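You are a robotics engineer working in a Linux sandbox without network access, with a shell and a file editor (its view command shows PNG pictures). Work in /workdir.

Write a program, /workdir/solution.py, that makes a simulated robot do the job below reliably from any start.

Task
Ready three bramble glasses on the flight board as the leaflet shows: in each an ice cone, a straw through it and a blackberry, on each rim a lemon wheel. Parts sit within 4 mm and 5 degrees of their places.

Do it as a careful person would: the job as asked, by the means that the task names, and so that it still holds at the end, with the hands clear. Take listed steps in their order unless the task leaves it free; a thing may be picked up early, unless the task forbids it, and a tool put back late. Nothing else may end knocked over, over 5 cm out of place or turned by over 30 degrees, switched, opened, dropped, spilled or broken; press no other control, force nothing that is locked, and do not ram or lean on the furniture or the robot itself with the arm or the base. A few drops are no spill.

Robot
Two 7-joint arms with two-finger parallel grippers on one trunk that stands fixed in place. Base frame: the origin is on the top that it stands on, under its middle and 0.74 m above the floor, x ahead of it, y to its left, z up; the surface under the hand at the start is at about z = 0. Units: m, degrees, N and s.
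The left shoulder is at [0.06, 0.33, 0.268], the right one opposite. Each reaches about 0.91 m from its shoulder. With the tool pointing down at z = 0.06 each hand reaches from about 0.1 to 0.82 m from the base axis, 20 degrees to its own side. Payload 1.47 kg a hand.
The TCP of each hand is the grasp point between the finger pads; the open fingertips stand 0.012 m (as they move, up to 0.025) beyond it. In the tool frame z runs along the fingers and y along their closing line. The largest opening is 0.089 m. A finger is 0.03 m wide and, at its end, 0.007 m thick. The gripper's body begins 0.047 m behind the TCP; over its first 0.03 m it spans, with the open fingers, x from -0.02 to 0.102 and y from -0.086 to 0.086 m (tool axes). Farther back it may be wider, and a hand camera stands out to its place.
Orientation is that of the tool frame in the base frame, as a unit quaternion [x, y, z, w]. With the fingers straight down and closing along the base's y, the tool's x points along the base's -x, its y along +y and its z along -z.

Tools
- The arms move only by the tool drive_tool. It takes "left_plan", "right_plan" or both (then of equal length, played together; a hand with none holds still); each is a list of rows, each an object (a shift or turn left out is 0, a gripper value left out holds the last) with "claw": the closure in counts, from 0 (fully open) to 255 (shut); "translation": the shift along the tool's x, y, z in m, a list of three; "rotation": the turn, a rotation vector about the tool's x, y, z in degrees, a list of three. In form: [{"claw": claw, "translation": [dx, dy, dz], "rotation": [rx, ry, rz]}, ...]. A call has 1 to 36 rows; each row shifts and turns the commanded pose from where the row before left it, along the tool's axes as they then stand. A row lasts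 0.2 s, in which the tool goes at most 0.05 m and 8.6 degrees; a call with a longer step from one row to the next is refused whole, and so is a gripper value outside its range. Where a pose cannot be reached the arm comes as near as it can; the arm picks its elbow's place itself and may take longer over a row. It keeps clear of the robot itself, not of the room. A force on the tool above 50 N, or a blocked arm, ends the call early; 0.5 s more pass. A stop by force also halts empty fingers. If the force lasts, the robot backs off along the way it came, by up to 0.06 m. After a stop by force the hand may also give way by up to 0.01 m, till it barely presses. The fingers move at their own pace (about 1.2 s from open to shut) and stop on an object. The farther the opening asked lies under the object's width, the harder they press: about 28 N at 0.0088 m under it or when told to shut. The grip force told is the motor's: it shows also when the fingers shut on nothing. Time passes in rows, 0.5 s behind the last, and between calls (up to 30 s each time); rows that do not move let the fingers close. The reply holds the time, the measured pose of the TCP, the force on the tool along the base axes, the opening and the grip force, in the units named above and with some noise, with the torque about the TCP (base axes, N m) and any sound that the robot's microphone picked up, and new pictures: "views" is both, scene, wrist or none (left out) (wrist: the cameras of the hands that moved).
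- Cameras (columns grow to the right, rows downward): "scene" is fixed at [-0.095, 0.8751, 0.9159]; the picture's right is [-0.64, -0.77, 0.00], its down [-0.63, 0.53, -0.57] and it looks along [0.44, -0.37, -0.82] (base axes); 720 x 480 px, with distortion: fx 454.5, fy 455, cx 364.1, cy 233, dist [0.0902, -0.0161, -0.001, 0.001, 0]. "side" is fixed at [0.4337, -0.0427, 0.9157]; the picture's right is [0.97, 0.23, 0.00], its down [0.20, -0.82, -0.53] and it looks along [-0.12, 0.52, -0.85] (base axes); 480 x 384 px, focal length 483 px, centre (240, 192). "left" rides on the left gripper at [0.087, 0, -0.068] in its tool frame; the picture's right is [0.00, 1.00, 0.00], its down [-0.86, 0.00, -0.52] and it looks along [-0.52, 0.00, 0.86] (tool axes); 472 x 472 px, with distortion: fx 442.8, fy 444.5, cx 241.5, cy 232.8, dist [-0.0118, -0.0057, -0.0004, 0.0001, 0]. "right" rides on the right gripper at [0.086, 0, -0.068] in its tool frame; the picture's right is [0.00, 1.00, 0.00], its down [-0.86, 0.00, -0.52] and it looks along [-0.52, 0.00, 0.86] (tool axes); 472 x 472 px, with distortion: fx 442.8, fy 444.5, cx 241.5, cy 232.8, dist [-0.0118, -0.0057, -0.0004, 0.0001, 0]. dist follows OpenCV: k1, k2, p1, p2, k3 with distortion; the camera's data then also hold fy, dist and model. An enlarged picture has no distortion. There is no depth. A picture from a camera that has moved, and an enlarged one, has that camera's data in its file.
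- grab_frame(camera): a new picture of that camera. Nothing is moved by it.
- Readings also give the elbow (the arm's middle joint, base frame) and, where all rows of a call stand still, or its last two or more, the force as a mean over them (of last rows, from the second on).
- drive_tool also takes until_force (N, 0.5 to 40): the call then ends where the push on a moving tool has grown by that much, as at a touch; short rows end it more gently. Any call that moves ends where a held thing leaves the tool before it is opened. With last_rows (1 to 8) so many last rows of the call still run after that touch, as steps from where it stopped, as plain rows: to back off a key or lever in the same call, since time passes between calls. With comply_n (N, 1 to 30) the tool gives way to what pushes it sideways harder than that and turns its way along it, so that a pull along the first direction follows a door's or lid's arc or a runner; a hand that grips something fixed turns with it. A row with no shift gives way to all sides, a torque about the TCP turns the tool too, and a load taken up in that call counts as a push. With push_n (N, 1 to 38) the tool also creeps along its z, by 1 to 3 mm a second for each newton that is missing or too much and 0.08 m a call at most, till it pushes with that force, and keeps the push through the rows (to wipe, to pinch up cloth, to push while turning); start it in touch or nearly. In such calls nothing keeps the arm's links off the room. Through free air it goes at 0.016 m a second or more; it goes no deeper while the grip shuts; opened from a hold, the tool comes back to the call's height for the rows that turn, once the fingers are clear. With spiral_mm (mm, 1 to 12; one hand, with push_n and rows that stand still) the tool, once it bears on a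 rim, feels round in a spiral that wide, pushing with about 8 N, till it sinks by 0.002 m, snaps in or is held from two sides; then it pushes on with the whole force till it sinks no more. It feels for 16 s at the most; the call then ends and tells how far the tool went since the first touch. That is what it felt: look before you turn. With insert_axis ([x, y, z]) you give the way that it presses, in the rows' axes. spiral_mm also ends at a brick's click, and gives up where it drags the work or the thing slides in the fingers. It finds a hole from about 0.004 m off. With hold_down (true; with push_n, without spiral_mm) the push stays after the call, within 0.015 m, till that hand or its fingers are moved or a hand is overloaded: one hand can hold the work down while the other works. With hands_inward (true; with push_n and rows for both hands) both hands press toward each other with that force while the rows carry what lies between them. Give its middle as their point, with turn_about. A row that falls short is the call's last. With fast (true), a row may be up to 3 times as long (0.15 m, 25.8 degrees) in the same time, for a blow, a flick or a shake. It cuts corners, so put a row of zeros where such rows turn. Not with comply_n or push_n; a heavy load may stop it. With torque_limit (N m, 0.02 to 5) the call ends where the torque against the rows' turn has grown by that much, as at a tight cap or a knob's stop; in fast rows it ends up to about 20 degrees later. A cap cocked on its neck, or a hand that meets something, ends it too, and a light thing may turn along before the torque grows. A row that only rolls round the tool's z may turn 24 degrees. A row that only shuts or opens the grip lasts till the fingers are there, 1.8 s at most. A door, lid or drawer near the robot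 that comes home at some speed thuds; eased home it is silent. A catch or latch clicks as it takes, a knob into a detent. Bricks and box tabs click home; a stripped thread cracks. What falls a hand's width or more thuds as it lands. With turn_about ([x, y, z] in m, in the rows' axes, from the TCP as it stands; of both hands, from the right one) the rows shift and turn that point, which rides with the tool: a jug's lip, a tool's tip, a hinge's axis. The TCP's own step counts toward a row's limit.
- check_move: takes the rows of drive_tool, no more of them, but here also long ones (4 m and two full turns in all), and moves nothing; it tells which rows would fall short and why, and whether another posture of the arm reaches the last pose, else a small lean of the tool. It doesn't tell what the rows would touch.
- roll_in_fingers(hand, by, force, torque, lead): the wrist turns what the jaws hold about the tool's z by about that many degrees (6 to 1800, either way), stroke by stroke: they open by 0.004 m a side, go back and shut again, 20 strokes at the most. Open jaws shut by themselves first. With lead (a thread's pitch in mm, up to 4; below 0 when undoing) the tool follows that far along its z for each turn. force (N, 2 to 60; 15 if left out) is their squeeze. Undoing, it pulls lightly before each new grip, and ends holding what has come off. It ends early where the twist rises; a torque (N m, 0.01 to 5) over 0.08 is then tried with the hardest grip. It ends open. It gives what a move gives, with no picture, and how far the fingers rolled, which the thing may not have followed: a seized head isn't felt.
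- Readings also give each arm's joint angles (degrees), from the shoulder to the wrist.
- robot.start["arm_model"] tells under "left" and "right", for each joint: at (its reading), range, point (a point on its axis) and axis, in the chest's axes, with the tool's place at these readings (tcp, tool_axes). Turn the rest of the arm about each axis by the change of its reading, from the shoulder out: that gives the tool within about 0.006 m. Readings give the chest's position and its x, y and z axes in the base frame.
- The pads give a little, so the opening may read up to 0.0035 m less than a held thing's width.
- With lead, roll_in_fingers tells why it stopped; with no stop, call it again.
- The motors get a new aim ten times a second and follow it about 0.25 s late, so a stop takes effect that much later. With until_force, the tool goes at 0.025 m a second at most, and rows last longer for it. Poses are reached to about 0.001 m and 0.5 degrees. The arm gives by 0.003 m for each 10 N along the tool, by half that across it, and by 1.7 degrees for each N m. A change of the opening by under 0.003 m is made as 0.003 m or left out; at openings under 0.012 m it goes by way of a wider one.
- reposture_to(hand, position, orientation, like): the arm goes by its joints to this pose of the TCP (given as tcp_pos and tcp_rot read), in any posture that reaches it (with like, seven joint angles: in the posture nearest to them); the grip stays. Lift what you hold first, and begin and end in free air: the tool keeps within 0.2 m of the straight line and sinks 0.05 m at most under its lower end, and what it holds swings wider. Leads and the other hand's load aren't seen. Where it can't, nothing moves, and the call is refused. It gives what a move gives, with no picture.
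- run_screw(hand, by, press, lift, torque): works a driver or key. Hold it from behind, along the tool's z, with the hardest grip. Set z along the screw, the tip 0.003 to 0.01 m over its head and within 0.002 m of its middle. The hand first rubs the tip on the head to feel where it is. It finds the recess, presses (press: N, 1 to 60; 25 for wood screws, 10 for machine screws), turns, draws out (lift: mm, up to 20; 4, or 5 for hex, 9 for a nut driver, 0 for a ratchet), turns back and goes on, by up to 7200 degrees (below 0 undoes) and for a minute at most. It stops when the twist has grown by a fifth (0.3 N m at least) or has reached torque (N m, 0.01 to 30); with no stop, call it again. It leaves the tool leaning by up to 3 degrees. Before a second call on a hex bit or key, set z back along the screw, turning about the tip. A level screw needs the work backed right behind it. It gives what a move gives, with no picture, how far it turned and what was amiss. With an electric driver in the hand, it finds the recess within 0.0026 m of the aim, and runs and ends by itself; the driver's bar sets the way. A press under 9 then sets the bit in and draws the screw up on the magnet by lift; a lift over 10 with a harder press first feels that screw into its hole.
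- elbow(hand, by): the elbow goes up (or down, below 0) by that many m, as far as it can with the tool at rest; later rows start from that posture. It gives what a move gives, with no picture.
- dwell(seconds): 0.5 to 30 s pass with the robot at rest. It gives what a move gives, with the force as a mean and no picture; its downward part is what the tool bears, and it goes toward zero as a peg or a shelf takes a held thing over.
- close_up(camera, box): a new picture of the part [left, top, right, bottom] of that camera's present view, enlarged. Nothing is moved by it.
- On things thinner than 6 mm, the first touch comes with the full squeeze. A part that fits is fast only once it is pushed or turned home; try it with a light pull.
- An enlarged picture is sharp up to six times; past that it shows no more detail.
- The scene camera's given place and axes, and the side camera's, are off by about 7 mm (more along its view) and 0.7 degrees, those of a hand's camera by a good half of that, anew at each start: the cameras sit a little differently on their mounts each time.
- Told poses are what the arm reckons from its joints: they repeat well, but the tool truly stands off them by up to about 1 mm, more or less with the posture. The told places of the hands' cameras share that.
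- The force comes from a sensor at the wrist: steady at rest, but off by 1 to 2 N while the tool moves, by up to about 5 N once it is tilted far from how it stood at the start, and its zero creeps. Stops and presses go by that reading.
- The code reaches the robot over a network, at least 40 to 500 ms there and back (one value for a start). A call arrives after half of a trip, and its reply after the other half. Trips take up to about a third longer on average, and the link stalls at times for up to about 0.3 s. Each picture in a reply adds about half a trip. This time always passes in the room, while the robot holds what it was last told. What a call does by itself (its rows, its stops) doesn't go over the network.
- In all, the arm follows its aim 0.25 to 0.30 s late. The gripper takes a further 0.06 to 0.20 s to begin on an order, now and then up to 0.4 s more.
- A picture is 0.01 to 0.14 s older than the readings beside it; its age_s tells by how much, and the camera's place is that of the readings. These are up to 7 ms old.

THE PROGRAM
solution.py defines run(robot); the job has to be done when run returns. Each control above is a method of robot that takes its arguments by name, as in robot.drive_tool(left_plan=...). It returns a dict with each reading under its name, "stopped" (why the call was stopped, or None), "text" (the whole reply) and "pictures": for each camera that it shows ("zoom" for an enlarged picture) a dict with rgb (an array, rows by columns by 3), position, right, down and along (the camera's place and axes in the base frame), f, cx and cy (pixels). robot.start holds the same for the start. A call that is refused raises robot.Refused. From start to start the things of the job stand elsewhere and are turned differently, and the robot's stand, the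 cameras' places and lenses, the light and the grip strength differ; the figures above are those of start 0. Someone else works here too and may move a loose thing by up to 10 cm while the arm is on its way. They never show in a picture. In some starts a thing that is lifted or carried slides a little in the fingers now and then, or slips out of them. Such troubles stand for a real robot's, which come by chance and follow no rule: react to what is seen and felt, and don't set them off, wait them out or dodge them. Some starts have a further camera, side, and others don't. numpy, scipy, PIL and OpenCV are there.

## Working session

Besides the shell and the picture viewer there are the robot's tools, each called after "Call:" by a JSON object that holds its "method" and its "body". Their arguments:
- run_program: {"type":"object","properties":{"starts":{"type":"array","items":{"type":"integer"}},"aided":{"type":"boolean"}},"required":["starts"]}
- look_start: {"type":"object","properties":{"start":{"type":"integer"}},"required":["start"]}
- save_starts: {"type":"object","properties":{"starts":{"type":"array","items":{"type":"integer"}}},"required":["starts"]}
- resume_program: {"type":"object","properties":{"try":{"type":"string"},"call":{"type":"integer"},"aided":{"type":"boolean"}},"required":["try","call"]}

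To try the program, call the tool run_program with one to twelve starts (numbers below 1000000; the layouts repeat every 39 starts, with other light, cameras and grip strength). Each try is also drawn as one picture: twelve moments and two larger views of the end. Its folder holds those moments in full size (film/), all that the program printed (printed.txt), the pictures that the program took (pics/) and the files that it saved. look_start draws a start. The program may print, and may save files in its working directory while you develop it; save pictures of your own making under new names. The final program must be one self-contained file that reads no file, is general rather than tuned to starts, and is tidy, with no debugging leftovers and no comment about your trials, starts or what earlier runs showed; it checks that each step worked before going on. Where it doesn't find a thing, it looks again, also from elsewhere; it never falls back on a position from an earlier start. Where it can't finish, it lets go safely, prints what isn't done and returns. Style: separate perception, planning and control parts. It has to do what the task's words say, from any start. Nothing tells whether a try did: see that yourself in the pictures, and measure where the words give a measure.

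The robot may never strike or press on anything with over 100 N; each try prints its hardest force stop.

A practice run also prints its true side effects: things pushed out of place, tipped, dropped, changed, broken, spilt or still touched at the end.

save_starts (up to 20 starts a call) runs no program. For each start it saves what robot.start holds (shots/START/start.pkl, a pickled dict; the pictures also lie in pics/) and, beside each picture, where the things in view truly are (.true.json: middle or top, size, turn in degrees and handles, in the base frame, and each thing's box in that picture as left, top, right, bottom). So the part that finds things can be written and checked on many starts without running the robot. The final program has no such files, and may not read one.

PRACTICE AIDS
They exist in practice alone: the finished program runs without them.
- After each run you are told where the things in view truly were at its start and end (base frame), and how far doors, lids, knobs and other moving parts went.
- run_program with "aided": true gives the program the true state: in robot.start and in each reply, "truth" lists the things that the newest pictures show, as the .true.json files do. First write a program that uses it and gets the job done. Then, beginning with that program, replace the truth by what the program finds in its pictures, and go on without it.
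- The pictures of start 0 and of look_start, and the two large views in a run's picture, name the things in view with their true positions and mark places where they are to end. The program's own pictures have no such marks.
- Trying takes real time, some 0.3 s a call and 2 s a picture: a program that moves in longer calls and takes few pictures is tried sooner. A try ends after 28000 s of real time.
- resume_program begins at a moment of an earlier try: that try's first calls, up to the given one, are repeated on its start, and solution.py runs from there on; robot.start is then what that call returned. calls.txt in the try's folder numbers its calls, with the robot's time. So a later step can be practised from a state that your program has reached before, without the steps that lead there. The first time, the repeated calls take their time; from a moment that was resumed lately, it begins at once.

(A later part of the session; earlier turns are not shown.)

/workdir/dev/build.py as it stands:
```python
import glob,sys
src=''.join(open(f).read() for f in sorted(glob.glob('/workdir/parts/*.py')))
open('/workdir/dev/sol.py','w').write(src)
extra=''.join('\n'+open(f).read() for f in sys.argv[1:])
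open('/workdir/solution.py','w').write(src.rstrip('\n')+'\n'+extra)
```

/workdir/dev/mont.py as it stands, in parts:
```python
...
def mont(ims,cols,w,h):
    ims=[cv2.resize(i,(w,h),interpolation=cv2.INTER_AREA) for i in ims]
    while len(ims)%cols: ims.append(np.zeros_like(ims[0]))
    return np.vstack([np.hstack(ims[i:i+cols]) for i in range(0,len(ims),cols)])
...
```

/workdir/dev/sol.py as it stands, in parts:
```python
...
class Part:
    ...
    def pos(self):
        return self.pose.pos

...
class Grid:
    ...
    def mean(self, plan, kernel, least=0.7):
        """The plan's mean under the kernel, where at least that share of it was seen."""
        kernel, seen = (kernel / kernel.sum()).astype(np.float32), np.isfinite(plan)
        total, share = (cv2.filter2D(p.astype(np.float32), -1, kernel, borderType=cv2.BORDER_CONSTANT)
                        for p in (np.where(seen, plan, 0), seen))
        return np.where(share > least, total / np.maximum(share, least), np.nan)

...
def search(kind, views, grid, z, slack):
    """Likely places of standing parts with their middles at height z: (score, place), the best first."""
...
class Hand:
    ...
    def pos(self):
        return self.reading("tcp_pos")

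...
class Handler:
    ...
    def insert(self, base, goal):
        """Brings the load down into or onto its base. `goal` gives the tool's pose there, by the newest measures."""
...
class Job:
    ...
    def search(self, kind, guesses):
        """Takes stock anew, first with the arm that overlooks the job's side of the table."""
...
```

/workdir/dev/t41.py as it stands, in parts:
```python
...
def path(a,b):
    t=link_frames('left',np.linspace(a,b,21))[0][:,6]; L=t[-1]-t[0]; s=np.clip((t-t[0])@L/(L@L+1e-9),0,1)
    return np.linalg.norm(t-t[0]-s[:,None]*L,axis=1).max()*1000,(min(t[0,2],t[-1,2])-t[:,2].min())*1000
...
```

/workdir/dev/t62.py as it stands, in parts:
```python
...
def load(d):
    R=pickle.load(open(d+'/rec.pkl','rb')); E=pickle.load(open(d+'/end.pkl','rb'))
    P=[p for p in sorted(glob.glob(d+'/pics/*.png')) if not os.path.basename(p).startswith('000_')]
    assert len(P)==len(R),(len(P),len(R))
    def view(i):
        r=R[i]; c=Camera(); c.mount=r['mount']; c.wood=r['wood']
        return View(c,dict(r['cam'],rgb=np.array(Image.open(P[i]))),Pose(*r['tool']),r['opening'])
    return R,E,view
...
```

View /workdir/runs/097_start143/film.png

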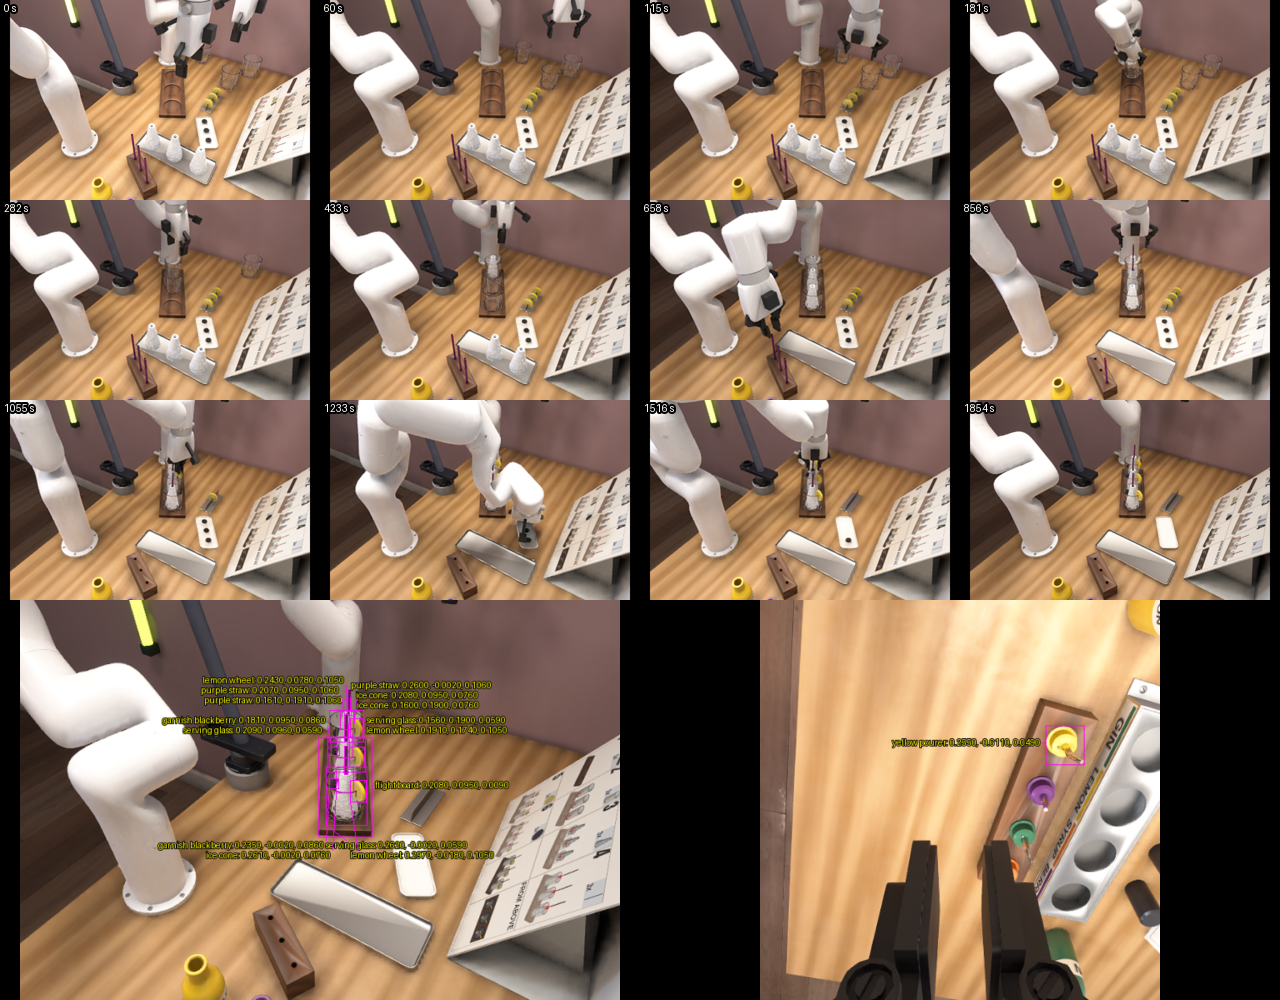

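```bash
cd /workdir && cat dev/mont.py; python3 - <<'EOF'
import json,glob,numpy as np
P=sorted(glob.glob('/workdir/runs/097_start143/pics/*.json'))
print(open(P[100]).read()[:700])
calls=[l.split() for l in open('/workdir/runs/097_start143/calls.txt')]
g=[c for c in calls if c[3]=='grab_frame']
P=[p for p in P if '/000_' not in p]
print(len(g),len(P))
for c,p in list(zip(g,P))[160:]:
    j=json.load(open(p)); pos=np.array(j['position']); al=np.array(j['along']); t=(0.09-pos[2])/al[2]
    print(c[0],c[1],p[-13:-5],np.round(pos*1000),np.round((pos+t*al)[:2]*1000))
EOF
```

```text
import pickle,numpy as np,cv2,sys
def mont(ims,cols,w,h):
    ims=[cv2.resize(i,(w,h),interpolation=cv2.INTER_AREA) for i in ims]
    while len(ims)%cols: ims.append(np.zeros_like(ims[0]))
    return np.vstack([np.hstack(ims[i:i+cols]) for i in range(0,len(ims),cols)])
if __name__=='__main__':
    for name,ss in (('a',range(1,10)),('b',range(10,19))):
        ims=[]
        for s in ss:
            d=pickle.load(open(f'shots/{s}/start.pkl','rb'))
            im=d['pictures']['scene']['rgb'][:,:,::-1].copy()
            cv2.putText(im,str(s),(5,30),0,1,(0,255,0),2)
            ims.append(im)
        cv2.imwrite(f'dev/m_{name}.jpg',mont(ims,3,660,440))
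{"position": [0.2793, 0.1904, 0.2898], "right": [-0.0016, -1.0, 0.0017], "down": [-0.8241, 0.0023, 0.5664], "along": [-0.5664, -0.0006, -0.8241], "f": 442.8, "cx": 241.5, "cy": 232.8, "fy": 444.5, "dist": [-0.0118, -0.0057, -0.0004, 0.0001, 0], "model": "radial", "age_s": 0.053}
227 227
799 1070.8 561_left [263. 129. 290.] [143. 197.]
806 1079.0 564_left [ 99. 159. 319.] [161. 194.]
810 1083.0 572_left [160.  83. 203.] [156. 199.]
818 1092.3 584_left [158.  83. 187.] [155. 183.]
820 1094.6 590_left [217.  83. 290.] [148. 202.]
823 1096.9 592_left [263. 252. 290.] [144. 183.]
827 1100.4 601_left [ 242. -278.  288.] [ 424. -383.]
836 1113.2 605_left [ 243. -276.  244.] [ 381. -357.]
839 1118.0 611_left [ 243. -278.  204.] [ 346. -337.]
847 1129.5 613_left [ 243. -277.  290.] [ 422. -381.]
851 1133.6 620_left [206. -10. 357.] [210. 269.]
951 1277.4 624_left [207. -11. 330.] [211. 242.]
953 1279.7 633_left [209.  -1. 307.] [209. 103.]
957 1285.9 636_left [304.  94. 306.] [199.  94.]
961 1289.7 644_left [233. 148. 246.] [214. 107.]
967 1296.2 654_left [233. 149. 231.] [215. 111.]
971 1300.0 658_left [256. 177. 307.] [204.  85.]
977 1306.3 661_left [291.  47. 307.] [201. 100.]
981 1310.0 65_right [297. -15. 297.] [209.  72.]
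1001 1333.4 67_right [272. 124. 297.] [220.  11.]
1004 1338.0 69_right [149.  53. 297.] [273.  42.]
1012 1350.5 72_right [215. 101. 242.] [226.  72.]
1016 1354.4 74_right [290.  65. 402.] [232.  44.]
1078 1437.2 76_right [270. 129. 336.] [204.  90.]
1080 1439.5 79_right [174. 155. 336.] [212.  89.]
1084 1446.8 86_right [ 371. -267.  315.] [ 371. -404.]
1088 1450.6 90_right [ 372. -266.  269.] [ 371. -375.]
1105 1469.3 98_right [ 371. -267.  230.] [ 372. -351.]
1107 1472.2 00_right [ 371. -267.  316.] [ 372. -403.]
1115 1482.1 03_right [199.  59. 383.] [325. -71.]
1131 1499.4 07_right [198.  60. 356.] [312. -56.]
1135 1504.4 17_right [215.  80. 307.] [267. -12.]
1138 1508.7 20_right [345.  46. 308.] [254.  -7.]
1154 1528.0 27_right [309.  31. 248.] [271.   5.]
1158 1532.9 37_right [308.  30. 232.] [276.   7.]
1161 1537.1 41_right [345.  46. 307.] [254.  -7.]
1169 1547.7 44_right [215.  81. 307.] [267. -11.]
1173 1551.7 52_right [279.  53. 247.] [265.  10.]
1267 1687.3 57_right [279.  53. 232.] [266.  14.]
1269 1689.6 62_right [262.  94. 309.] [263. -12.]
1273 1693.0 65_right [167.  -2. 308.] [272.  -2.]
1277 1696.8 73_right [288. 170. 195.] [396. 164.]
1287 1709.1 77_right [287. 170. 132.] [331. 168.]
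1289 1712.2 87_right [287. 169. 105.] [302. 169.]
1296 1720.2 89_right [287. 170. 195.] [395. 164.]
1306 1730.7 99_right [290. 124. 236.] [154. 192.]
1310 1735.6 03_right [289. 125. 206.] [181. 178.]
1312 1738.6 11_right [225.  70. 397.] [151. 199.]
1326 1754.8 13_right [284. 265. 327.] [143. 183.]
1330 1759.6 20_right [477.  71. 219.] [399.  74.]
1332 1762.5 24_right [477.  70. 158.] [436.  72.]
1335 1770.9 32_right [477.  71. 129.] [453.  72.]
1338 1775.8 34_right [477.  71. 220.] [398.  75.]
1340 1779.7 37_right [323.  38. 261.] [230.  84.]
1343 1783.9 41_right [322.  38. 229.] [246.  77.]
1345 1788.1 51_right [256.  11. 308.] [204. 103.]
1348 1792.9 54_right [292. 142. 308.] [200.  88.]
1350 1797.5 61_right [478. 114. 220.] [400. 118.]
1353 1801.3 65_right [479. 116. 158.] [438. 117.]
1360 1807.8 73_right [480. 116. 130.] [456. 117.]
1364 1811.7 75_right [479. 115. 220.] [401. 118.]
1372 1821.3 78_right [377. -59. 262.] [285. -15.]
1374 1823.8 82_right [376. -59. 230.] [302. -22.]
1377 1825.3 92_right [262. -98. 308.] [262.   8.]
1381 1829.0 95_right [344.  46. 308.] [254.  -7.]
1390 1842.1 03_right [ 436. -120.  141.] [417. -28.]
1393 1846.5 07_right [ 452. -113.   79.] [ 459. -132.]
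```

```bash
cd /workdir && python3 - <<'EOF'
import json,glob,os,numpy as np
P=[p for p in glob.glob('/workdir/runs/097_start143/pics/*.json') if '/000_' not in p]
P.sort(key=lambda p:int(os.path.basename(p).split('_')[0]))
calls=[l.split() for l in open('/workdir/runs/097_start143/calls.txt')]
g=[c for c in calls if c[3]=='grab_frame']
for c,p in list(zip(g,P))[168:]:
    j=json.load(open(p)); pos=np.array(j['position']); al=np.array(j['along']); t=(0.09-pos[2])/al[2]
    print(c[0],c[1],os.path.basename(p)[:-5],np.round(pos*1000),np.round((pos+t*al)[:2]*1000))
EOF
```

```text
839 1118.0 895_right [344.  46. 308.] [254.  -7.]
847 1129.5 903_right [ 436. -120.  141.] [417. -28.]
851 1133.6 907_right [ 452. -113.   79.] [ 459. -132.]
951 1277.4 1009_right [ 445. -116.   51.] [ 466. -184.]
953 1279.7 1011_right [ 445. -116.  141.] [417. -27.]
957 1285.9 1015_right [247. 191. 182.] [-128.  189.]
961 1289.7 1019_right [246. 192. 137.] [ 54. 191.]
967 1296.2 1025_right [245. 192. 183.] [-133.  190.]
971 1300.0 1030_right [245. 192. 136.] [ 62. 190.]
977 1306.3 1036_right [244. 191. 185.] [-141.  190.]
981 1310.0 1040_right [244. 192. 136.] [ 58. 191.]
1001 1333.4 1060_right [284. 265. 327.] [143. 183.]
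1004 1338.0 1063_right [156.  42. 328.] [156. 204.]
1012 1350.5 1071_right [ 464. -111.  213.] [450. -78.]
1016 1354.4 1075_right [ 469. -108.  150.] [460. -92.]
1078 1437.2 1138_right [ 470. -106.  123.] [466. -98.]
1080 1439.5 1141_right [ 470. -106.  212.] [452. -76.]
1084 1446.8 1145_right [ 89.  93. 261.] [193.  94.]
1088 1450.6 1149_right [ 89.  94. 213.] [164.  94.]
1105 1469.3 1166_right [177. 151. 319.] [213.  88.]
1107 1472.2 1168_right [127.  46. 308.] [218.  99.]
1115 1482.1 1176_right [179. 145. 248.] [201. 106.]
1131 1499.4 1192_right [178. 146. 233.] [198. 110.]
1135 1504.4 1196_right [177. 150. 320.] [212.  89.]
1138 1508.7 1199_right [126.  47. 307.] [218.  99.]
1154 1528.0 1216_right [179. 146. 233.] [200. 110.]
1158 1532.9 1220_right [176. 149. 320.] [213.  89.]
1161 1537.1 1223_right [126.  47. 308.] [217.  99.]
1169 1547.7 1231_right [424. -33. 213.] [444. -63.]
1173 1551.7 1235_right [419. -35. 150.] [430. -49.]
1267 1687.3 1331_right [418. -38. 123.] [424. -45.]
1269 1689.6 1333_right [417. -37. 213.] [440. -65.]
1273 1693.0 1337_right [143.  -2. 262.] [247.  -3.]
1277 1696.8 1341_right [143.  -2. 214.] [218.  -3.]
1287 1709.1 1351_right [215.  81. 308.] [267. -11.]
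1289 1712.2 1353_right [214. -85. 307.] [268.   6.]
1296 1720.2 1360_right [231.  48. 248.] [254.   8.]
1306 1730.7 1370_right [231.  48. 232.] [252.  13.]
1310 1735.6 1374_right [215.  81. 308.] [268. -11.]
1312 1738.6 1376_right [215. -85. 308.] [267.   6.]
1326 1754.8 1390_right [231.  48. 231.] [253.  13.]
1330 1759.6 1394_right [214.  80. 308.] [268. -10.]
1332 1762.5 1396_right [215. -84. 308.] [267.   6.]
1335 1770.9 1400_right [230.  62. 327.] [148. 202.]
1338 1775.8 1403_right [285. 265. 327.] [144. 183.]
1340 1779.7 1405_right [257.  12. 307.] [205. 102.]
1343 1783.9 1408_right [291. 142. 307.] [200.  89.]
1345 1788.1 1410_right [262. -98. 307.] [262.   7.]
1348 1792.9 1413_right [344.  46. 307.] [253.  -7.]
1350 1797.5 1415_right [155.  42. 327.] [156. 204.]
1353 1801.3 1418_right [305. 190. 327.] [141. 190.]
1360 1807.8 1425_right [280. 112. 267.] [125. 206.]
1364 1811.7 1429_right [281. 110. 206.] [180. 173.]
1372 1821.3 1437_right [281. 111. 177.] [204. 158.]
1374 1823.8 1439_right [280. 110. 267.] [124. 205.]
1377 1825.3 1442_right [289. 123. 237.] [151. 192.]
1381 1829.0 1446_right [289. 123. 205.] [183. 176.]
1390 1842.1 1455_right [156.  42. 327.] [156. 204.]
1393 1846.5 1458_right [284. 265. 327.] [143. 183.]
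```

```bash
cd /workdir && python3 - <<'EOF'
import cv2,sys; sys.path.insert(0,'dev')
from mont import mont
ims=[]
for n in (1015,1019,1025,1030,1036,1040,1060,1063,1400,1403,1415,1418):
    im=cv2.imread('runs/097_start143/pics/%d_right.png'%n); im=im[60:440,50:430].copy() if n<1050 else im[110:370,110:370].copy()
    im=cv2.resize(im,(380,380)); cv2.putText(im,str(n),(5,25),0,.8,(0,255,0),2); ims.append(im)
cv2.imwrite('dev/v.jpg',mont(ims,4,380,380))
EOF
sed -n '950,1004p' runs/097_start143/calls.txt | awk '{printf "%s:%s:%s ",$1,$2,$4}'
```

```text
950:1277.2:dwell 951:1277.4:grab_frame 952:1279.4:drive_tool 953:1279.7:grab_frame 954:1283.2:reposture_to 955:1285.5:reposture_to 956:1285.7:check_move 957:1285.9:grab_frame 958:1287.6:drive_tool 959:1288.6:drive_tool 960:1289.5:drive_tool 961:1289.7:grab_frame 962:1290.7:drive_tool 963:1291.7:drive_tool 964:1292.7:drive_tool 965:1294.5:drive_tool 966:1296.0:drive_tool 967:1296.2:grab_frame 968:1297.9:drive_tool 969:1298.9:drive_tool 970:1299.8:drive_tool 971:1300.0:grab_frame 972:1301.0:drive_tool 973:1301.9:drive_tool 974:1302.8:drive_tool 975:1304.5:drive_tool 976:1306.1:drive_tool 977:1306.3:grab_frame 978:1307.9:drive_tool 979:1308.8:drive_tool 980:1309.8:drive_tool 981:1310.0:grab_frame 982:1311.1:drive_tool 983:1312.1:drive_tool 984:1313.0:drive_tool 985:1315.0:drive_tool 986:1315.9:drive_tool 987:1316.8:drive_tool 988:1317.8:drive_tool 989:1318.7:drive_tool 990:1319.6:drive_tool 991:1320.5:drive_tool 992:1321.4:drive_tool 993:1322.4:drive_tool 994:1323.3:drive_tool 995:1324.2:drive_tool 996:1325.8:drive_tool 997:1326.9:drive_tool 998:1328.8:drive_tool 999:1331.4:reposture_to 1000:1333.2:reposture_to 1001:1333.4:grab_frame 1002:1335.7:reposture_to 1003:1337.7:reposture_to 1004:1338.0:grab_frame 
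```

View /workdir/dev/v.jpg

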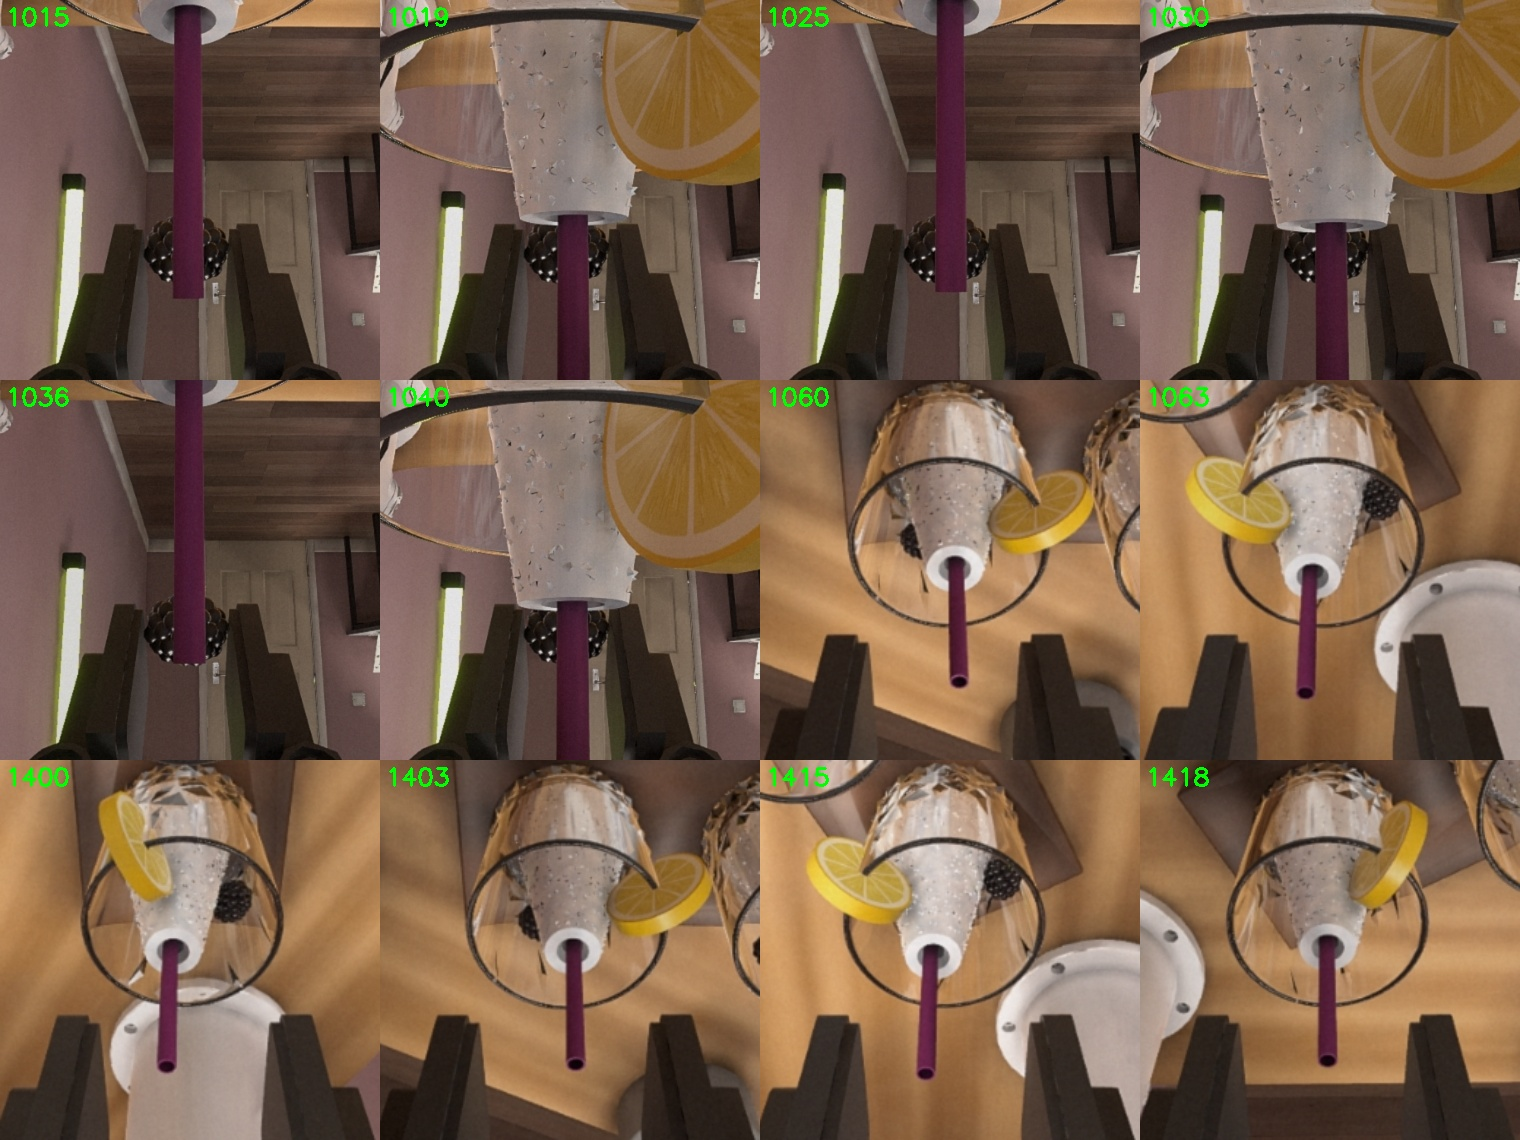

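```bash
cd /workdir && sed -n 1,200p parts/35_handling.py
```

```text
# ======================================================================================
# Planning: how the parts are gripped, where they are let go, and where the camera stands
# ======================================================================================

@dataclass(frozen=True)
class Grip:
    """How the fingers take a kind of part."""
    height: float       # of the point that the pads cover, in the part's frame
    bite: float         # how far the fingertips reach past that point
    wide: float         # the opening on the way in
    asks: tuple         # the openings to ask for, one after the other, till the squeeze is enough
    squeeze: float      # in N
    holds: tuple        # the least and the greatest opening at which the fingers rest on the part
    loose: float        # the opening that lets go
    rises: tuple        # over the pick, from where the hand looks at the part: first and last
    descents: tuple     # over the place, likewise
    leans: tuple        # in degrees, the preferred one first
    aside: tuple = (0, 0, 0)    # how far fingers that lean by 15, 30 and 45 degrees shift their lower corners away


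GRIPS = {
    GLASS: Grip(0.032, 0.012, FULL_OPENING, (0.07,), 10, (0.075, 0.084), FULL_OPENING, (0.11, 0.04), (0.11, 0.015),
                (0, -15, -30, 15, -42, 30)),
    CONE: Grip(0.040, 0.013, 0.05, (0.0,), 10, (0.022, 0.036), 0.036, (0.11, 0.035), (0.1, 0.012),
               (0, -15, 15, -30, 30)),
    STRAW: Grip(0.065, 0.015, 0.026, (0.0052, 0.0045, 0.0045, 0.0045), 2, (0.005, 0.0075), 0.016, (0.085, 0.04),
                (0.135, 0.108), (0, 15, -15)),
    WHEEL: Grip(0.0055, 0.0, 0.024, (0.007,) + (0.0063,) * 6, 1.2, (0.0064, 0.009), 0.014, (0.09, 0.028), (0.06, 0.028),
                (0, -15, 15, -30, 30, 45, -45)),
    BERRY: Grip(0.0, 0.004, 0.036, (), 0.72, (0.0165, 0.0229), 0.026, (0.09, 0.028), (0.06, 0.012),
                (-15, 15, -30, 30, -45, 45, 0), aside=(0.0067, 0.01, 0.0105)),
}
STEEP_LEANS = (40, 30, -55, -70, -90, 90, -105, 105, 70, -120, 120)
LYING_GRIPS = {
    **GRIPS,
    GLASS: replace(GRIPS[GLASS], height=0.026, bite=0.006, holds=(0.071, 0.084), leans=STEEP_LEANS),
    CONE: replace(GRIPS[CONE], height=0.025, bite=0.008, wide=0.06, holds=(0.022, 0.048), loose=0.054,
                  leans=STEEP_LEANS),
    STRAW: replace(GRIPS[STRAW], height=0.06, bite=0.012,
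                   leans=(0, -15, 15, -35, -50, -60, -70, 30, 45, -90, 90, -110)),
    WHEEL: Grip(0.0, 0.0015, 0.0575, (), 1.0, (0.039, 0.0445), 0.052, (0.09, 0.028), (), (35, 40, 30),
                aside=(-0.0058, -0.0112, -0.0159)),
}   # a lying wheel is taken by its rind, between the fingers' lower corners
WHEEL_ROLLS = np.radians(sorted(range(-165, 181, 15), key=abs))
CONE_TIP = Grip(0.046, 0.0015, 0.029, (0.018,), 5, (0.02, 0.027), 0.029, (0.085, 0.015), (),
                (0, -15, 15, -30, 30, -45, 45))


def grip_of(part):
    return (LYING_GRIPS if part.lying else GRIPS)[part.kind]


def grasp_of(grip, turn, lean):
    """The tool's pose in the part's frame."""
    rot = tool_axes(turn, lean)
    aside = np.sign(lean) * np.interp(abs(lean), np.radians([0, 15, 30, 45]), (0, *grip.aside))
    offset = [-aside, 0, grip.bite - fingertip_reach(np.mean(grip.holds))]
    return Pose(grip.height * UP + rot @ offset, rot)


def stand_over(tool, rise, cost=0.0, note=None):
    """The stand from which the tool comes straight down to this pose."""
    return Stand(tool.rot, [tool.pos + rise * UP, tool.pos], cost, note=note)


def like_turns(kind):
    """Turns about its own z after which a part of this kind is the same as before."""
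    step = {WHEEL: np.pi, BERRY: np.pi, CONE: CONE_FLAT}.get(kind, np.radians(15))
    return step * np.arange(round(2 * np.pi / step))


def cone_lead(yaw):
    return CONE_LEAD * heading(yaw + BERRY.bearing + CONE_FLAT / 2)


@dataclass
class Target:
    """Where a part is to go: in the glass with this axis, the leaflet's long axis lying at the bearing `yaw`."""
    kind: Kind
    axis: np.ndarray
    yaw: float

    def poses(self):
        """A berry slides to the middle of the cone's flat that it falls on, so one flat is to face its place."""
        kind, direction = self.kind, self.yaw + (BERRY if self.kind is CONE else self.kind).bearing
        pos = at_height(self.axis, kind.final_height) + kind.offset * heading(direction)
        if kind is BERRY:
            return [Pose(pos, rot_z(direction + turn) @ rot_x(roll))       # it rolls as it falls, so any roll will do
                    for roll in np.radians([0, -15, 15, -30, 30, -45, 45, -60, 60]) for turn in (np.pi / 2, -np.pi / 2)]
        return [standing(pos, direction + turn) for turn in like_turns(kind)]

    def release(self, pose, grasp):
        """The tool's pose at which the part is let go.

        The fingers do not fit between cone and glass: they come as low as they can, and a berry drops the last bit."""
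        tool = pose @ grasp
        if self.kind is not BERRY:
            return tool
        grip, margin = GRIPS[BERRY], 0.002
        outline = ([(x, 0) for x in np.linspace(-0.015, 0.015, 13)]
                   + [(x, back) for x in (-0.015, 0.015) for back in np.linspace(0, 0.02, 11)])
        points = tool.apply([[x, side * y, fingertip_reach(grip.holds[1]) - back] for x, back in outline
                             for y in (grip.holds[1] / 2 - 0.001, grip.loose / 2 + 0.008) for side in (-1, 1)])
        radii, cone_radii = (np.linalg.norm((points - axis)[:, :2], axis=1)
                             for axis in (self.axis, self.axis + cone_lead(self.yaw)))
        flank = np.interp(cone_radii - margin, [CONE_TOP_RADIUS, CONE_FOOT_RADIUS],
                          CONE.final_height + CONE_SOLID[[-1, 0], 2])
        floor = np.where(radii > RIM_RADIUS - LIP_RADIUS - margin, RIM_HEIGHT + margin, flank)
        return tool.shifted((floor - points[:, 2]).max() * UP)

    def stands(self, grasp):
        stands = []
        for pose in self.poses():
            if (pose @ grasp).rot[2, 2] < (-0.3 if self.kind is STRAW else -0.6):
                tool = self.release(pose, grasp)
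                drop = tool.pos[2] - (pose @ grasp).pos[2]
                cost = 500 * max(drop - 0.027, 0) + 4 * max(tool.rot[2, 0] - 0.1, 0) * (self.kind is STRAW)
                stands.append(stand_over(tool, GRIPS[self.kind].descents[0], cost, pose))
        return stands


@dataclass
class Spots:
    """Poses in which a part may be set down for the time being; the more upright, the better."""
    kind: Kind
    poses: list

    def stands(self, grasp):
        tools = [pose @ grasp for pose in self.poses]
        return [stand_over(tool, GRIPS[self.kind].rises[0], 2 * pose.tilt, pose)
                for pose, tool in zip(self.poses, tools) if tool.rot[2, 2] < -0.3 and abs(tool.rot[2, 1]) < 0.2]


def upright_grasps(part, in_passing=False):
    """For each lean of the fingers, the grasps that the part's symmetry allows.

    A berry is taken by its ends; if it is only to be set down elsewhere, any way will do."""
    grip, turns = GRIPS[part.kind], like_turns(part.kind) + np.pi / 2 * (part.kind is BERRY)
    leans = grip.leans
    if part.kind is BERRY and in_passing:
        turns, leans = like_turns(GLASS), leans + (60, -60)
    return [[grasp_of(grip, turn, lean) for turn in turns] for lean in np.radians(leans)]


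def fallen_grasps(part):
    """Grasps from the side of the part's top, with the closing line level and the fingertips just clear of the ground.

    A wheel can be gripped from any side, and then be rolled upright step by step.
    A long part that is gripped squarely can only be laid elsewhere, and is taken by its middle for that."""
    kind, grip, grasps = part.kind, grip_of(part), []
    ground = part.pose.apply(SOLIDS[kind])[:, 2].min() + 0.0008
    corners = [[x, 0, fingertip_reach(np.mean(grip.holds))] for x in (-0.015, 0.015)]
    if kind is WHEEL:
        rolls, leans, turn = WHEEL_ROLLS, grip.leans if part.lying else [0], np.pi / 2 * part.lying
    else:
        rolls, leans, turn = [0.0], grip.leans, bearing(part.pose.rot[2])
    for roll, lean, side in product(rolls, np.radians(leans), (0, np.pi)):
        how = replace(grip, height=0.0) if abs(lean) > 1.3 else grip
        tool = Pose(part.pos, part.pose.rot @ rot_y(roll)) @ grasp_of(how, turn + side, lean)
        if tool.rot[2, 2] < -0.45 and (abs(tool.rot[2, 1]) < 0.15 or not part.lying):
            grasps.append([part.pose.inverse() @ tool.shifted(max(ground - tool.apply(corners)[:, 2].min(), 0) * UP)])
    return grasps


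def pick_stands(part, grasps):
    return [stand_over(part.pose @ grasp, GRIPS[part.kind].rises[0], note=grasp) for grasp in grasps]


def plan_pick(part, target, pick_space, place_space, now):
    """Stands to take the part from, such that it can be brought to the target afterwards; the best first.

    After a miss, another one comes first."""
    grip, options = grip_of(part), []
    choices = upright_grasps(part, isinstance(target, Spots)) if part.upright else fallen_grasps(part)
    for rank, grasps in enumerate(choices):
        penalty = 0.2 * rank
        if len(options) > part.misses and options[0].cost < penalty + 1.2:
            break
        picks = best_stands(pick_space, pick_stands(part, grasps), hand_balls(grip.wide), now)
        if not picks:
            continue
        places = best_stands(place_space, target.stands(picks[0].note), hand_balls(grip.loose), picks[0].posture, 1)
        options += [replace(pick, cost=pick.cost + place.cost + penalty) for pick in picks for place in places]
        options.sort(key=lambda stand: stand.cost)
    first = part.misses % max(len(options), 1)
    return options[first:] + options[:first]


def plan_feel(cone, space, now):
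    """Stands from which the hand can grip a cone and turn to and fro round it; upright fingers feel it best."""
    balls = hand_balls(GRIPS[CONE].wide)
    balls = np.vstack([np.c_[balls[:, :3] @ rot_z(turn * CONE_FLAT), balls[:, 3]] for turn in (-0.4, 0.4)])
    stands = [replace(stand, cost=10 * stand.note.rot[2, 0] ** 2)
              for grasps in upright_grasps(cone) for stand in pick_stands(cone, grasps)]
    return best_stands(space, stands, balls, now)


def cone_tip_stands(cone, direction):
    """Stands to pinch a cone's top from, round its straw, with the jaws closing along this bearing."""
    frame = standing(at_height(cone.pos, CONE.final_height), direction)
```

```bash
cd /workdir && python3 dev/build.py dev/debug.py
```

```text
(no output)
```

Call:
{"method": "run_program", "body": {"starts": [143], "aided": true}}

```text
start 143: the program ran to its end; ended at 1937 s after 1419 calls; force stops 0; side effects: none; picture: runs/098_start143/film.png
truly, at the start (base frame, m): flight board middle [0.208, 0.095, 0.009], turned 119.0 degrees; serving glass middle [0.468, 0.408, 0.048], turned 141.0 degrees; ice cone middle [0.291, -0.201, 0.054], turned -90.0 degrees; purple straw middle [0.293, -0.305, 0.088], turned -121.0 degrees; garnish blackberry middle [0.411, -0.009, 0.013], turned 22.0 degrees; lemon wheel middle [0.394, 0.165, 0.032], turned -3.0 degrees; serving glass middle [0.411, 0.268, 0.048], turned -49.0 degrees; ice cone middle [0.381, -0.201, 0.054], turned -20.0 degrees; purple straw middle [0.332, -0.328, 0.088], turned -121.0 degrees; garnish blackberry middle [0.436, -0.048, 0.013], turned 31.0 degrees; lemon wheel middle [0.392, 0.121, 0.032], turned -3.0 degrees; serving glass middle [0.215, 0.411, 0.048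], turned 116.0 degrees; ice cone middle [0.471, -0.202, 0.054], turned 50.0 degrees; purple straw middle [0.371, -0.352, 0.088], turned -121.0 degrees; garnish blackberry middle [0.46, -0.087, 0.013], turned 40.0 degrees; lemon wheel middle [0.389, 0.076, 0.032], turned -3.0 degrees
truly, at the end (base frame, m): flight board middle [0.209, 0.096, 0.009], turned 119.0 degrees; serving glass middle [0.262, -0.001, 0.059], turned 126.0 degrees; ice cone middle [0.155, 0.194, 0.076], turned 46.0 degrees; purple straw middle [0.154, 0.193, 0.106], turned 13.0 degrees; garnish blackberry middle [0.129, 0.192, 0.087], turned -91.0 degrees; lemon wheel middle [0.19, 0.174, 0.105], turned -26.0 degrees; serving glass middle [0.21, 0.095, 0.059], turned -127.0 degrees; ice cone middle [0.21, 0.095, 0.076], turned 15.0 degrees; purple straw middle [0.208, 0.095, 0.106], turned -3.0 degrees; garnish blackberry middle [0.182, 0.096, 0.083], turned -92.0 degrees; lemon wheel middle [0.297, -0.018, 0.105], turned -26.0 degrees; serving glass middle [0.155, 0.192, 0.059], turned 55.0 degrees; ice cone middle [0.261, -0.001, 0.076], turned 76.0 degrees; purple straw middle [0.26, -0.002, 0.106], turned -76.0 degrees; garnish blackberry middle [0.235, -0.001, 0.086], turned 92.0 degrees; lemon wheel middle [0.245, 0.078, 0.105], turned -26.0 degrees
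All three glasses are ready.
```

```bash
cd /workdir && python3 dev/build.py && md5sum solution.py dev/final_096.py && n=$(grep -n "== blackberry" runs/098_start143/log.txt | head -1 | cut -d: -f1) && tail -n +$n runs/098_start143/log.txt | grep -v "inspect freely glass" | cut -c1-175 | head -75; tail -8 runs/098_start143/log.txt
```

```text
711b8db8f713c945fc06ce7844d54464  solution.py
711b8db8f713c945fc06ce7844d54464  dev/final_096.py
 756 == blackberry 1 t=1026
 756   eff right 6.2
 756   eff left 6.1
 759   OFFPOSTURE [ 26.4   5.8   6.4 132.3  44.8  41.6  73.1] got [-2.2  0.2  2.2 -0.2 -0.7 -0.1  0.5]
 760   travel cost 6.2 approach
 764   v151 approach standing blackberry q 0.58 sh 1.00 moved [-0.8  0.6  0. ] tilt 0.0 ERR [ 0.2 -0.2  0. ] tilt 0 yaw -4
 768   v152 approach standing blackberry q 0.63 sh 1.00 moved [0.  0.3 0. ] tilt 0.0 ERR [0.3 0.1 0. ] tilt 0 yaw -3
 772   feel False [-0.2  0.3  0. ] [-0.1 -0.8  0.3] lean 30
 815   closed 22.5 mm 1.4 N lean 30 t=1112
 816   v153 take gripped blackberry q 0.52 sh 0.79 moved [ 0.3  0.1 -0. ] tilt 0.0 ERR [ 0.6 -0.1 -0. ] tilt 0 yaw -2
 818   v154 sight_load held blackberry q 0.58 sh 0.79 moved [0.  0.  0.2] tilt 0.1 ERR [ 0.1 -0.5 -0.1] tilt 0 yaw -2
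 822   travel cost 4.1 put
 823   v155 sight_load held blackberry q 0.52 sh 0.46 moved [ 0.  -0.2  0.7] tilt 15.1 ERR [ 1.1 -0.8  1.4] tilt 15 yaw -1
 823   v155 insert standing glass q 0.46 sh 0.41 moved [-4.4 -0.   0. ] tilt 0.0 ERR [-4.3 -0.8  0. ] tilt 0
 827   v156 sight_load held blackberry q 0.62 sh 0.23 moved [ 0.  -0.2 -0.1] tilt 14.8 ERR [ 0.1 -0.3  0.1] tilt 15 yaw -2
 831   feel True [0.2 1.1 3.8] [-0.1 -0.5  0.9] lean 45
 833   v157 sight_load held blackberry q 0.38 sh 0.44 moved [-0.   0.3  0.2] tilt 15.0 ERR [ 0.5 -0.7  0.3] tilt 15 yaw -1
 833   v157 insert standing glass q 0.44 sh 0.39 moved [-2.1 -0.1  0. ] tilt 0.0 ERR [-3.6 -0.8  0. ] tilt 0
 837   v158 sight_load held blackberry q 0.62 sh 0.20 UNCONFIRMED moved [ 0.  -0.1 -0. ] tilt 15.1 ERR [0.5 0.2 0.9] tilt 15 yaw -1
 841   feel True [0.2 0.1 7.4] [-0.1 -0.8  1. ] lean 45
 843   v159 sight_load held blackberry q 0.55 sh 0.41 moved [ 0.  -0.2 -0. ] tilt 15.0 ERR [0.9 0.2 1.1] tilt 15 yaw -2
 843   v159 insert standing glass q 0.41 sh 0.36 moved [-1.9  0.3  0. ] tilt 0.0 ERR [-4.3 -0.5  0. ] tilt 0
 847   v160 sight_load held blackberry q 0.62 sh 0.20 UNCONFIRMED moved [-0.  0.  0.] tilt 15.1 ERR [ 1.  -0.5  0.4] tilt 15 yaw -1
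 850   feel True [0.2 0.2 3.8] [-0.1 -0.8  0.6] lean 45
 851   SETBACK in insert Setback a blackberry does not go into its place
 851   SETBACK in put Setback a blackberry does not go into its place
 851   SETBACK in bring Setback a blackberry does not go into its place
 854   OFFPOSTURE [ 40.1   7.2  -8.2 130.4  45.6  45.2  69.8] got [ 2.6  0.1 -2.7 -0.1  0.3  0.4 -0.2]
 856   v161 sight_load held blackberry q 0.56 sh 0.80 moved [ 0.1  0.  -1.3] tilt 0.3 ERR [-0.  -0.4 -0.4] tilt 0 yaw -2
 860   feel False [0.1 0.  0.3] [-0.1 -0.6  0.5] lean 30
 862   SETDOWN [411.3  -9.2  13. ] tilt 0
 862   eff right 9.7
 862   eff left 9.8
 865   travel cost 9.7 approach
 869   v162 approach standing blackberry q 0.59 sh 1.00 moved [ 0.4 -0.1  0. ] tilt 0.0 ERR [ 0.7 -1.3  0. ] tilt 0 yaw -2
 873   v163 approach standing blackberry q 0.58 sh 1.00 moved [-0.1  0.3  0. ] tilt 0.0 ERR [ 0.7 -1.   0. ] tilt 0 yaw -1
 877   feel False [-0.2 -0.3 -0.4] [-0.4 -0.6  0.5] lean 15
 977   closed 22.5 mm 1.2 N lean 15 t=1343
 978   v164 take gripped blackberry q 0.61 sh 0.82 moved [ 0.1 -0.  -0. ] tilt 0.0 ERR [ 0.8 -1.2 -0. ] tilt 0 yaw -0
 980   v165 sight_load held blackberry q 0.62 sh 0.82 moved [-0.1 -0.  -0.2] tilt 0.0 ERR [ 0.3 -1.2 -0.1] tilt 0 yaw -0
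 983   travel cost 8.6 put
 984   v166 sight_load held blackberry q 0.39 sh 0.69 moved [ 0.  -0.2 -0.8] tilt 30.3 ERR [-0.7 -0.7 -1. ] tilt 30 yaw -0
 984   v166 insert standing glass q 0.39 sh 0.34 moved [0.4 0.1 0. ] tilt 0.0 ERR [-2.8 -0.4  0. ] tilt 0
 988   v167 sight_load held blackberry q 0.50 sh 0.47 moved [-0.   0.1  0.3] tilt 30.2 ERR [-0.9 -0.4 -0.2] tilt 30 yaw -0
 992   feel False [-0.4  0.2  0.4] [ 0.  -0.5  0.6] lean 45
 993   fine 0.10 [ 0.7 -0.1  0.3]
 996   OFFPOSTURE [ 52.3  24.2 -20.8  64.8  49.1 109.1  60.7] got [ 2.4  0.3 -3.5  0.2  1.4  0.6 -0.5]
 997   travel cost 3.2 look_at
1001   v169 inspect freely ice cone q 0.58 sh 0.63 moved [ 0.5 -0.1 -0.2] tilt 0.0 ERR [ 0.2 -0.4 -0.4] tilt 0
1001   v169 inspect freely blackberry q 0.71 sh 0.91 moved [ 2.9 -0.6 12.4] tilt 30.0 ERR [-0.1 -0.2 -0.6] tilt 91 yaw -2
1001   MISFIT ice cone [-1.9 -1.5 -0.6] 0 blackberry [-0.2 -0.1 12.2] 30 
1001   SHIFT [1.5 0.9 0. ]   skews []
1002   SETBACK in travel NoWay the arm finds no way there
1002   SETBACK in shift_cone NoWay the arm finds no way there
1002   SHIFT [1.5 2.6 0. ]   skews []
1009   v170 shift_cone standing ice cone q 0.43 sh 0.70 moved [0.6 0.  0. ] tilt 0.0 ERR [ 0.8 -0.3 -0.6] tilt 0
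1010   feel False [-0.2  0.1  0.6] [-0.1 -0.8  0.5] lean 30
1010   fine -0.04 [-0.2  0.2  0.6]
1011   fine -0.09 [-0.1  0.2 -0.3]
1019   fine -0.06 [ 0.   0.1 -0.6]
1021   closed 23.5 mm 21.5 N lean 30
1022   v171 learn_skew gripped ice cone q 0.31 sh 0.91 moved [1.8 2.5 0. ] tilt 0.0 ERR [ 0.1 -0.6 -0.6] tilt 0
1026   travel cost 3.3 look_at
1030   v173 inspect freely ice cone q 0.57 sh 0.64 moved [ 1.3  2.7 -0.2] tilt 0.0 ERR [-0.3 -0.4 -0.8] tilt 0
1030   v173 inspect freely blackberry q 0.72 sh 0.86 moved [ 0.8  0.7 -8.3] tilt 30.0 ERR [-0.3 -0.5 -1. ] tilt 100 yaw -1
1030   MISFIT ice cone [-0.4  1.2 -0.6] 0 blackberry [0.6 0.3 4.1] 30 
1030   SHIFT [0.6 1.1 0. ]  again skews [0.1]
1037   feel False [-0.2  0.6 -0.2] [-0.1 -0.7  0.2] lean 30
1043   fine -0.13 [-0.2  0.3 -0.1]
1045   closed 23.2 mm 21.6 N lean 30
1046   v174 learn_skew gripped ice cone q 0.27 sh 0.91 moved [ 0.9  1.3 -0. ] tilt 0.0 ERR [ 0.5 -0.1 -0.7] tilt 0
1050   travel cost 3.3 look_at
1054   v176 inspect freely ice cone q 0.54 sh 0.67 moved [0.8 1.2 0.4] tilt 0.0 ERR [ 0.5 -0.2 -0.2] tilt 0
1054   v176 inspect freely blackberry q 0.72 sh 0.88 moved [ 0.3  0.1 -2.5] tilt 30.0 ERR [-0.1 -0.4 -0.3] tilt 100 yaw -2
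1054   MISFIT ice cone [ 0.3  2.4 -0.7] 0 blackberry [0.8 0.4 1.2] 30 
1417   MISFIT ice cone [-0.9  0.5 -0.5] 0 straw [-0.7 -0.4 -0.5] 0 lemon wheel [-0.3  0.5 -0.1] 1 
1419 park right [ 121.8 -562.   368.1]
1419 end t=1936 cpu 151
1419 FINAL glass        [-1  0  0] 0 [ 1 -1  0] 0 [ 0 -1  0] 0
1419 FINAL ice cone     [-1  2  0] 0 [ 1 -1  0] 0 [-1 -1  0] 0
1419 FINAL straw        [-2  1  0] 0 [-1 -1  0] 0 [-2 -2  0] 0
1419 FINAL lemon wheel  [-1  0  0] 3/1 [1 0 0] 3/1 [-1  0  0] 3/1
1419 FINAL blackberry   [0 0 2] 100/-2 [ 0  0 -2] 29/-3 [ 0 -1  1] 19/1
```

```bash
cd /workdir && cat > dev/t63.py <<'EOF'
import sys,glob,pickle,numpy as np
from collections import defaultdict
D=defaultdict(list)
for f in sorted(glob.glob('/workdir/runs/0[7-9]*/rec.pkl')):
    if int(f.split('/')[3][:3])<72: continue
    try: R=pickle.load(open(f,'rb'))
    except Exception: continue
    for r in R:
        if 'insert' not in r['tag']: continue
        held=[x[1] for x in r['fits'] if x[0]=='fit_held']
        for name,kind,prior,fit,q in r['fits']:
            if name!='fit_standing' or kind!='glass' or q<.28: continue
            c=[np.array(t['centre']) for t in r['truth'] if t['name']=='serving glass']
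            if not c: continue
            t=min(c,key=lambda c:np.linalg.norm(c-prior[0]))
            if np.linalg.norm(t-prior[0])>.01: continue
            v=np.array(r['cam']['position'])-prior[0]-[0,0,.048]; s=np.arccos(v[2]/np.linalg.norm(v)); u=v*[1,1,0]; u/=np.linalg.norm(u); w=np.cross([0,0,1],u)
            D[held[0] if held else '?',min(int(s*10),10)].append([(fit[0]-t)@u,(prior[0]-t)@u,(fit[0]-t)@w,(prior[0]-t)@w,q/1000])
for k in sorted(D):
    a=np.array(D[k])*1000
    print(k,len(a),'along: fit rms %.1f max %.1f | prior rms %.1f max %.1f || across fit %.1f prior %.1f  q %.2f'%(np.sqrt((a[:,0]**2).mean()),abs(a[:,0]).max(),np.sqrt((a[:,1]**2).mean()),abs(a[:,1]).max(),np.sqrt((a[:,2]**2).mean()),np.sqrt((a[:,3]**2).mean()),np.median(a[:,4])))
EOF
python3 dev/t63.py; grep -c "does not go into" runs/07[2-9]*/log.txt runs/08[0-2]*/log.txt runs/095*/log.txt | grep -v ":0"
```

```text
runs/095_start129/log.txt:24Traceback (most recent call last):
  File "/workdir/dev/t63.py", line 9, in <module>
    if 'insert' not in r['tag']: continue
                       ~^^^^^^^
TypeError: tuple indices must be integers or slices, not str
```

```bash
cd /workdir && python3 - <<'EOF'
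import re,glob,numpy as np
from collections import Counter
C=Counter()
for f in sorted(glob.glob('runs/0[7-9]*_start*/log.txt')):
    run=f.split('/')[1]
    if int(run[:3])<72: continue
    L=open(f).read().split('\n')
    for i,l in enumerate(L):
        m=re.search(r'feel (True|False) \[(.*?)\].*lean (-?\d+)',l)
        if m and any('sight_load held blackberry' in x for x in L[i-2:i]) and any('insert' in x for x in L[i-5:i]):
            C[round(int(m[3])/15)*15,m[1]]+=1
            if m[1]=='True': print(run,l[:80])
print(sorted(C.items()))
EOF
sed -n 1,60p parts/26_scene.py | grep -n "def target" ; grep -n "def target" -A8 parts/26_scene.py; grep -n "def base" -A6 parts/26_scene.py
```

```text
082_start114  889   feel True [0.1 0.7 3.8] [0.8 0.4 0.4] lean 0
095_start134  783   feel True [-0.2 -0.7  3. ] [-0.4  0.8  1.2] lean 45
095_start134  793   feel True [0.6 0.5 5.4] [-0.6  0.8  0.2] lean 45
098_start143  831   feel True [0.2 1.1 3.8] [-0.1 -0.5  0.9] lean 45
098_start143  841   feel True [0.2 0.1 7.4] [-0.1 -0.8  1. ] lean 45
098_start143  850   feel True [0.2 0.2 3.8] [-0.1 -0.8  0.6] lean 45
[((-15, 'False'), 9), ((0, 'False'), 124), ((0, 'True'), 1), ((15, 'False'), 7), ((30, 'False'), 1), ((45, 'False'), 16), ((45, 'True'), 5)]
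68:    def target(self, kind, station):
69-        """Where a part of this kind is wanted now.
70-
71-        A falling berry wedges the cone aside, and can be let down but not raised: till it is in, the cone leads."""
72-        axis = station.axis(kind)
73-        if kind is CONE and BERRY not in station.parts:
74-            axis = axis + cone_lead(self.yaw)
75-        elif kind is GLASS:
76-            axis = axis - GLASS_LAG * heading(self.yaw + BERRY.bearing)
22:    def base(self, kind):
23-        """The part that receives one of this kind."""
24-        return self.board if kind is GLASS else self.parts[CONE if kind is STRAW else GLASS]
25-
26-    def receivers(self, kind):
27-        """What the fingers may come close to when they work on a part of this kind here."""
28-        return [self.parts.get(GLASS), self.parts.get(CONE) if kind in (STRAW, BERRY) else None]
```

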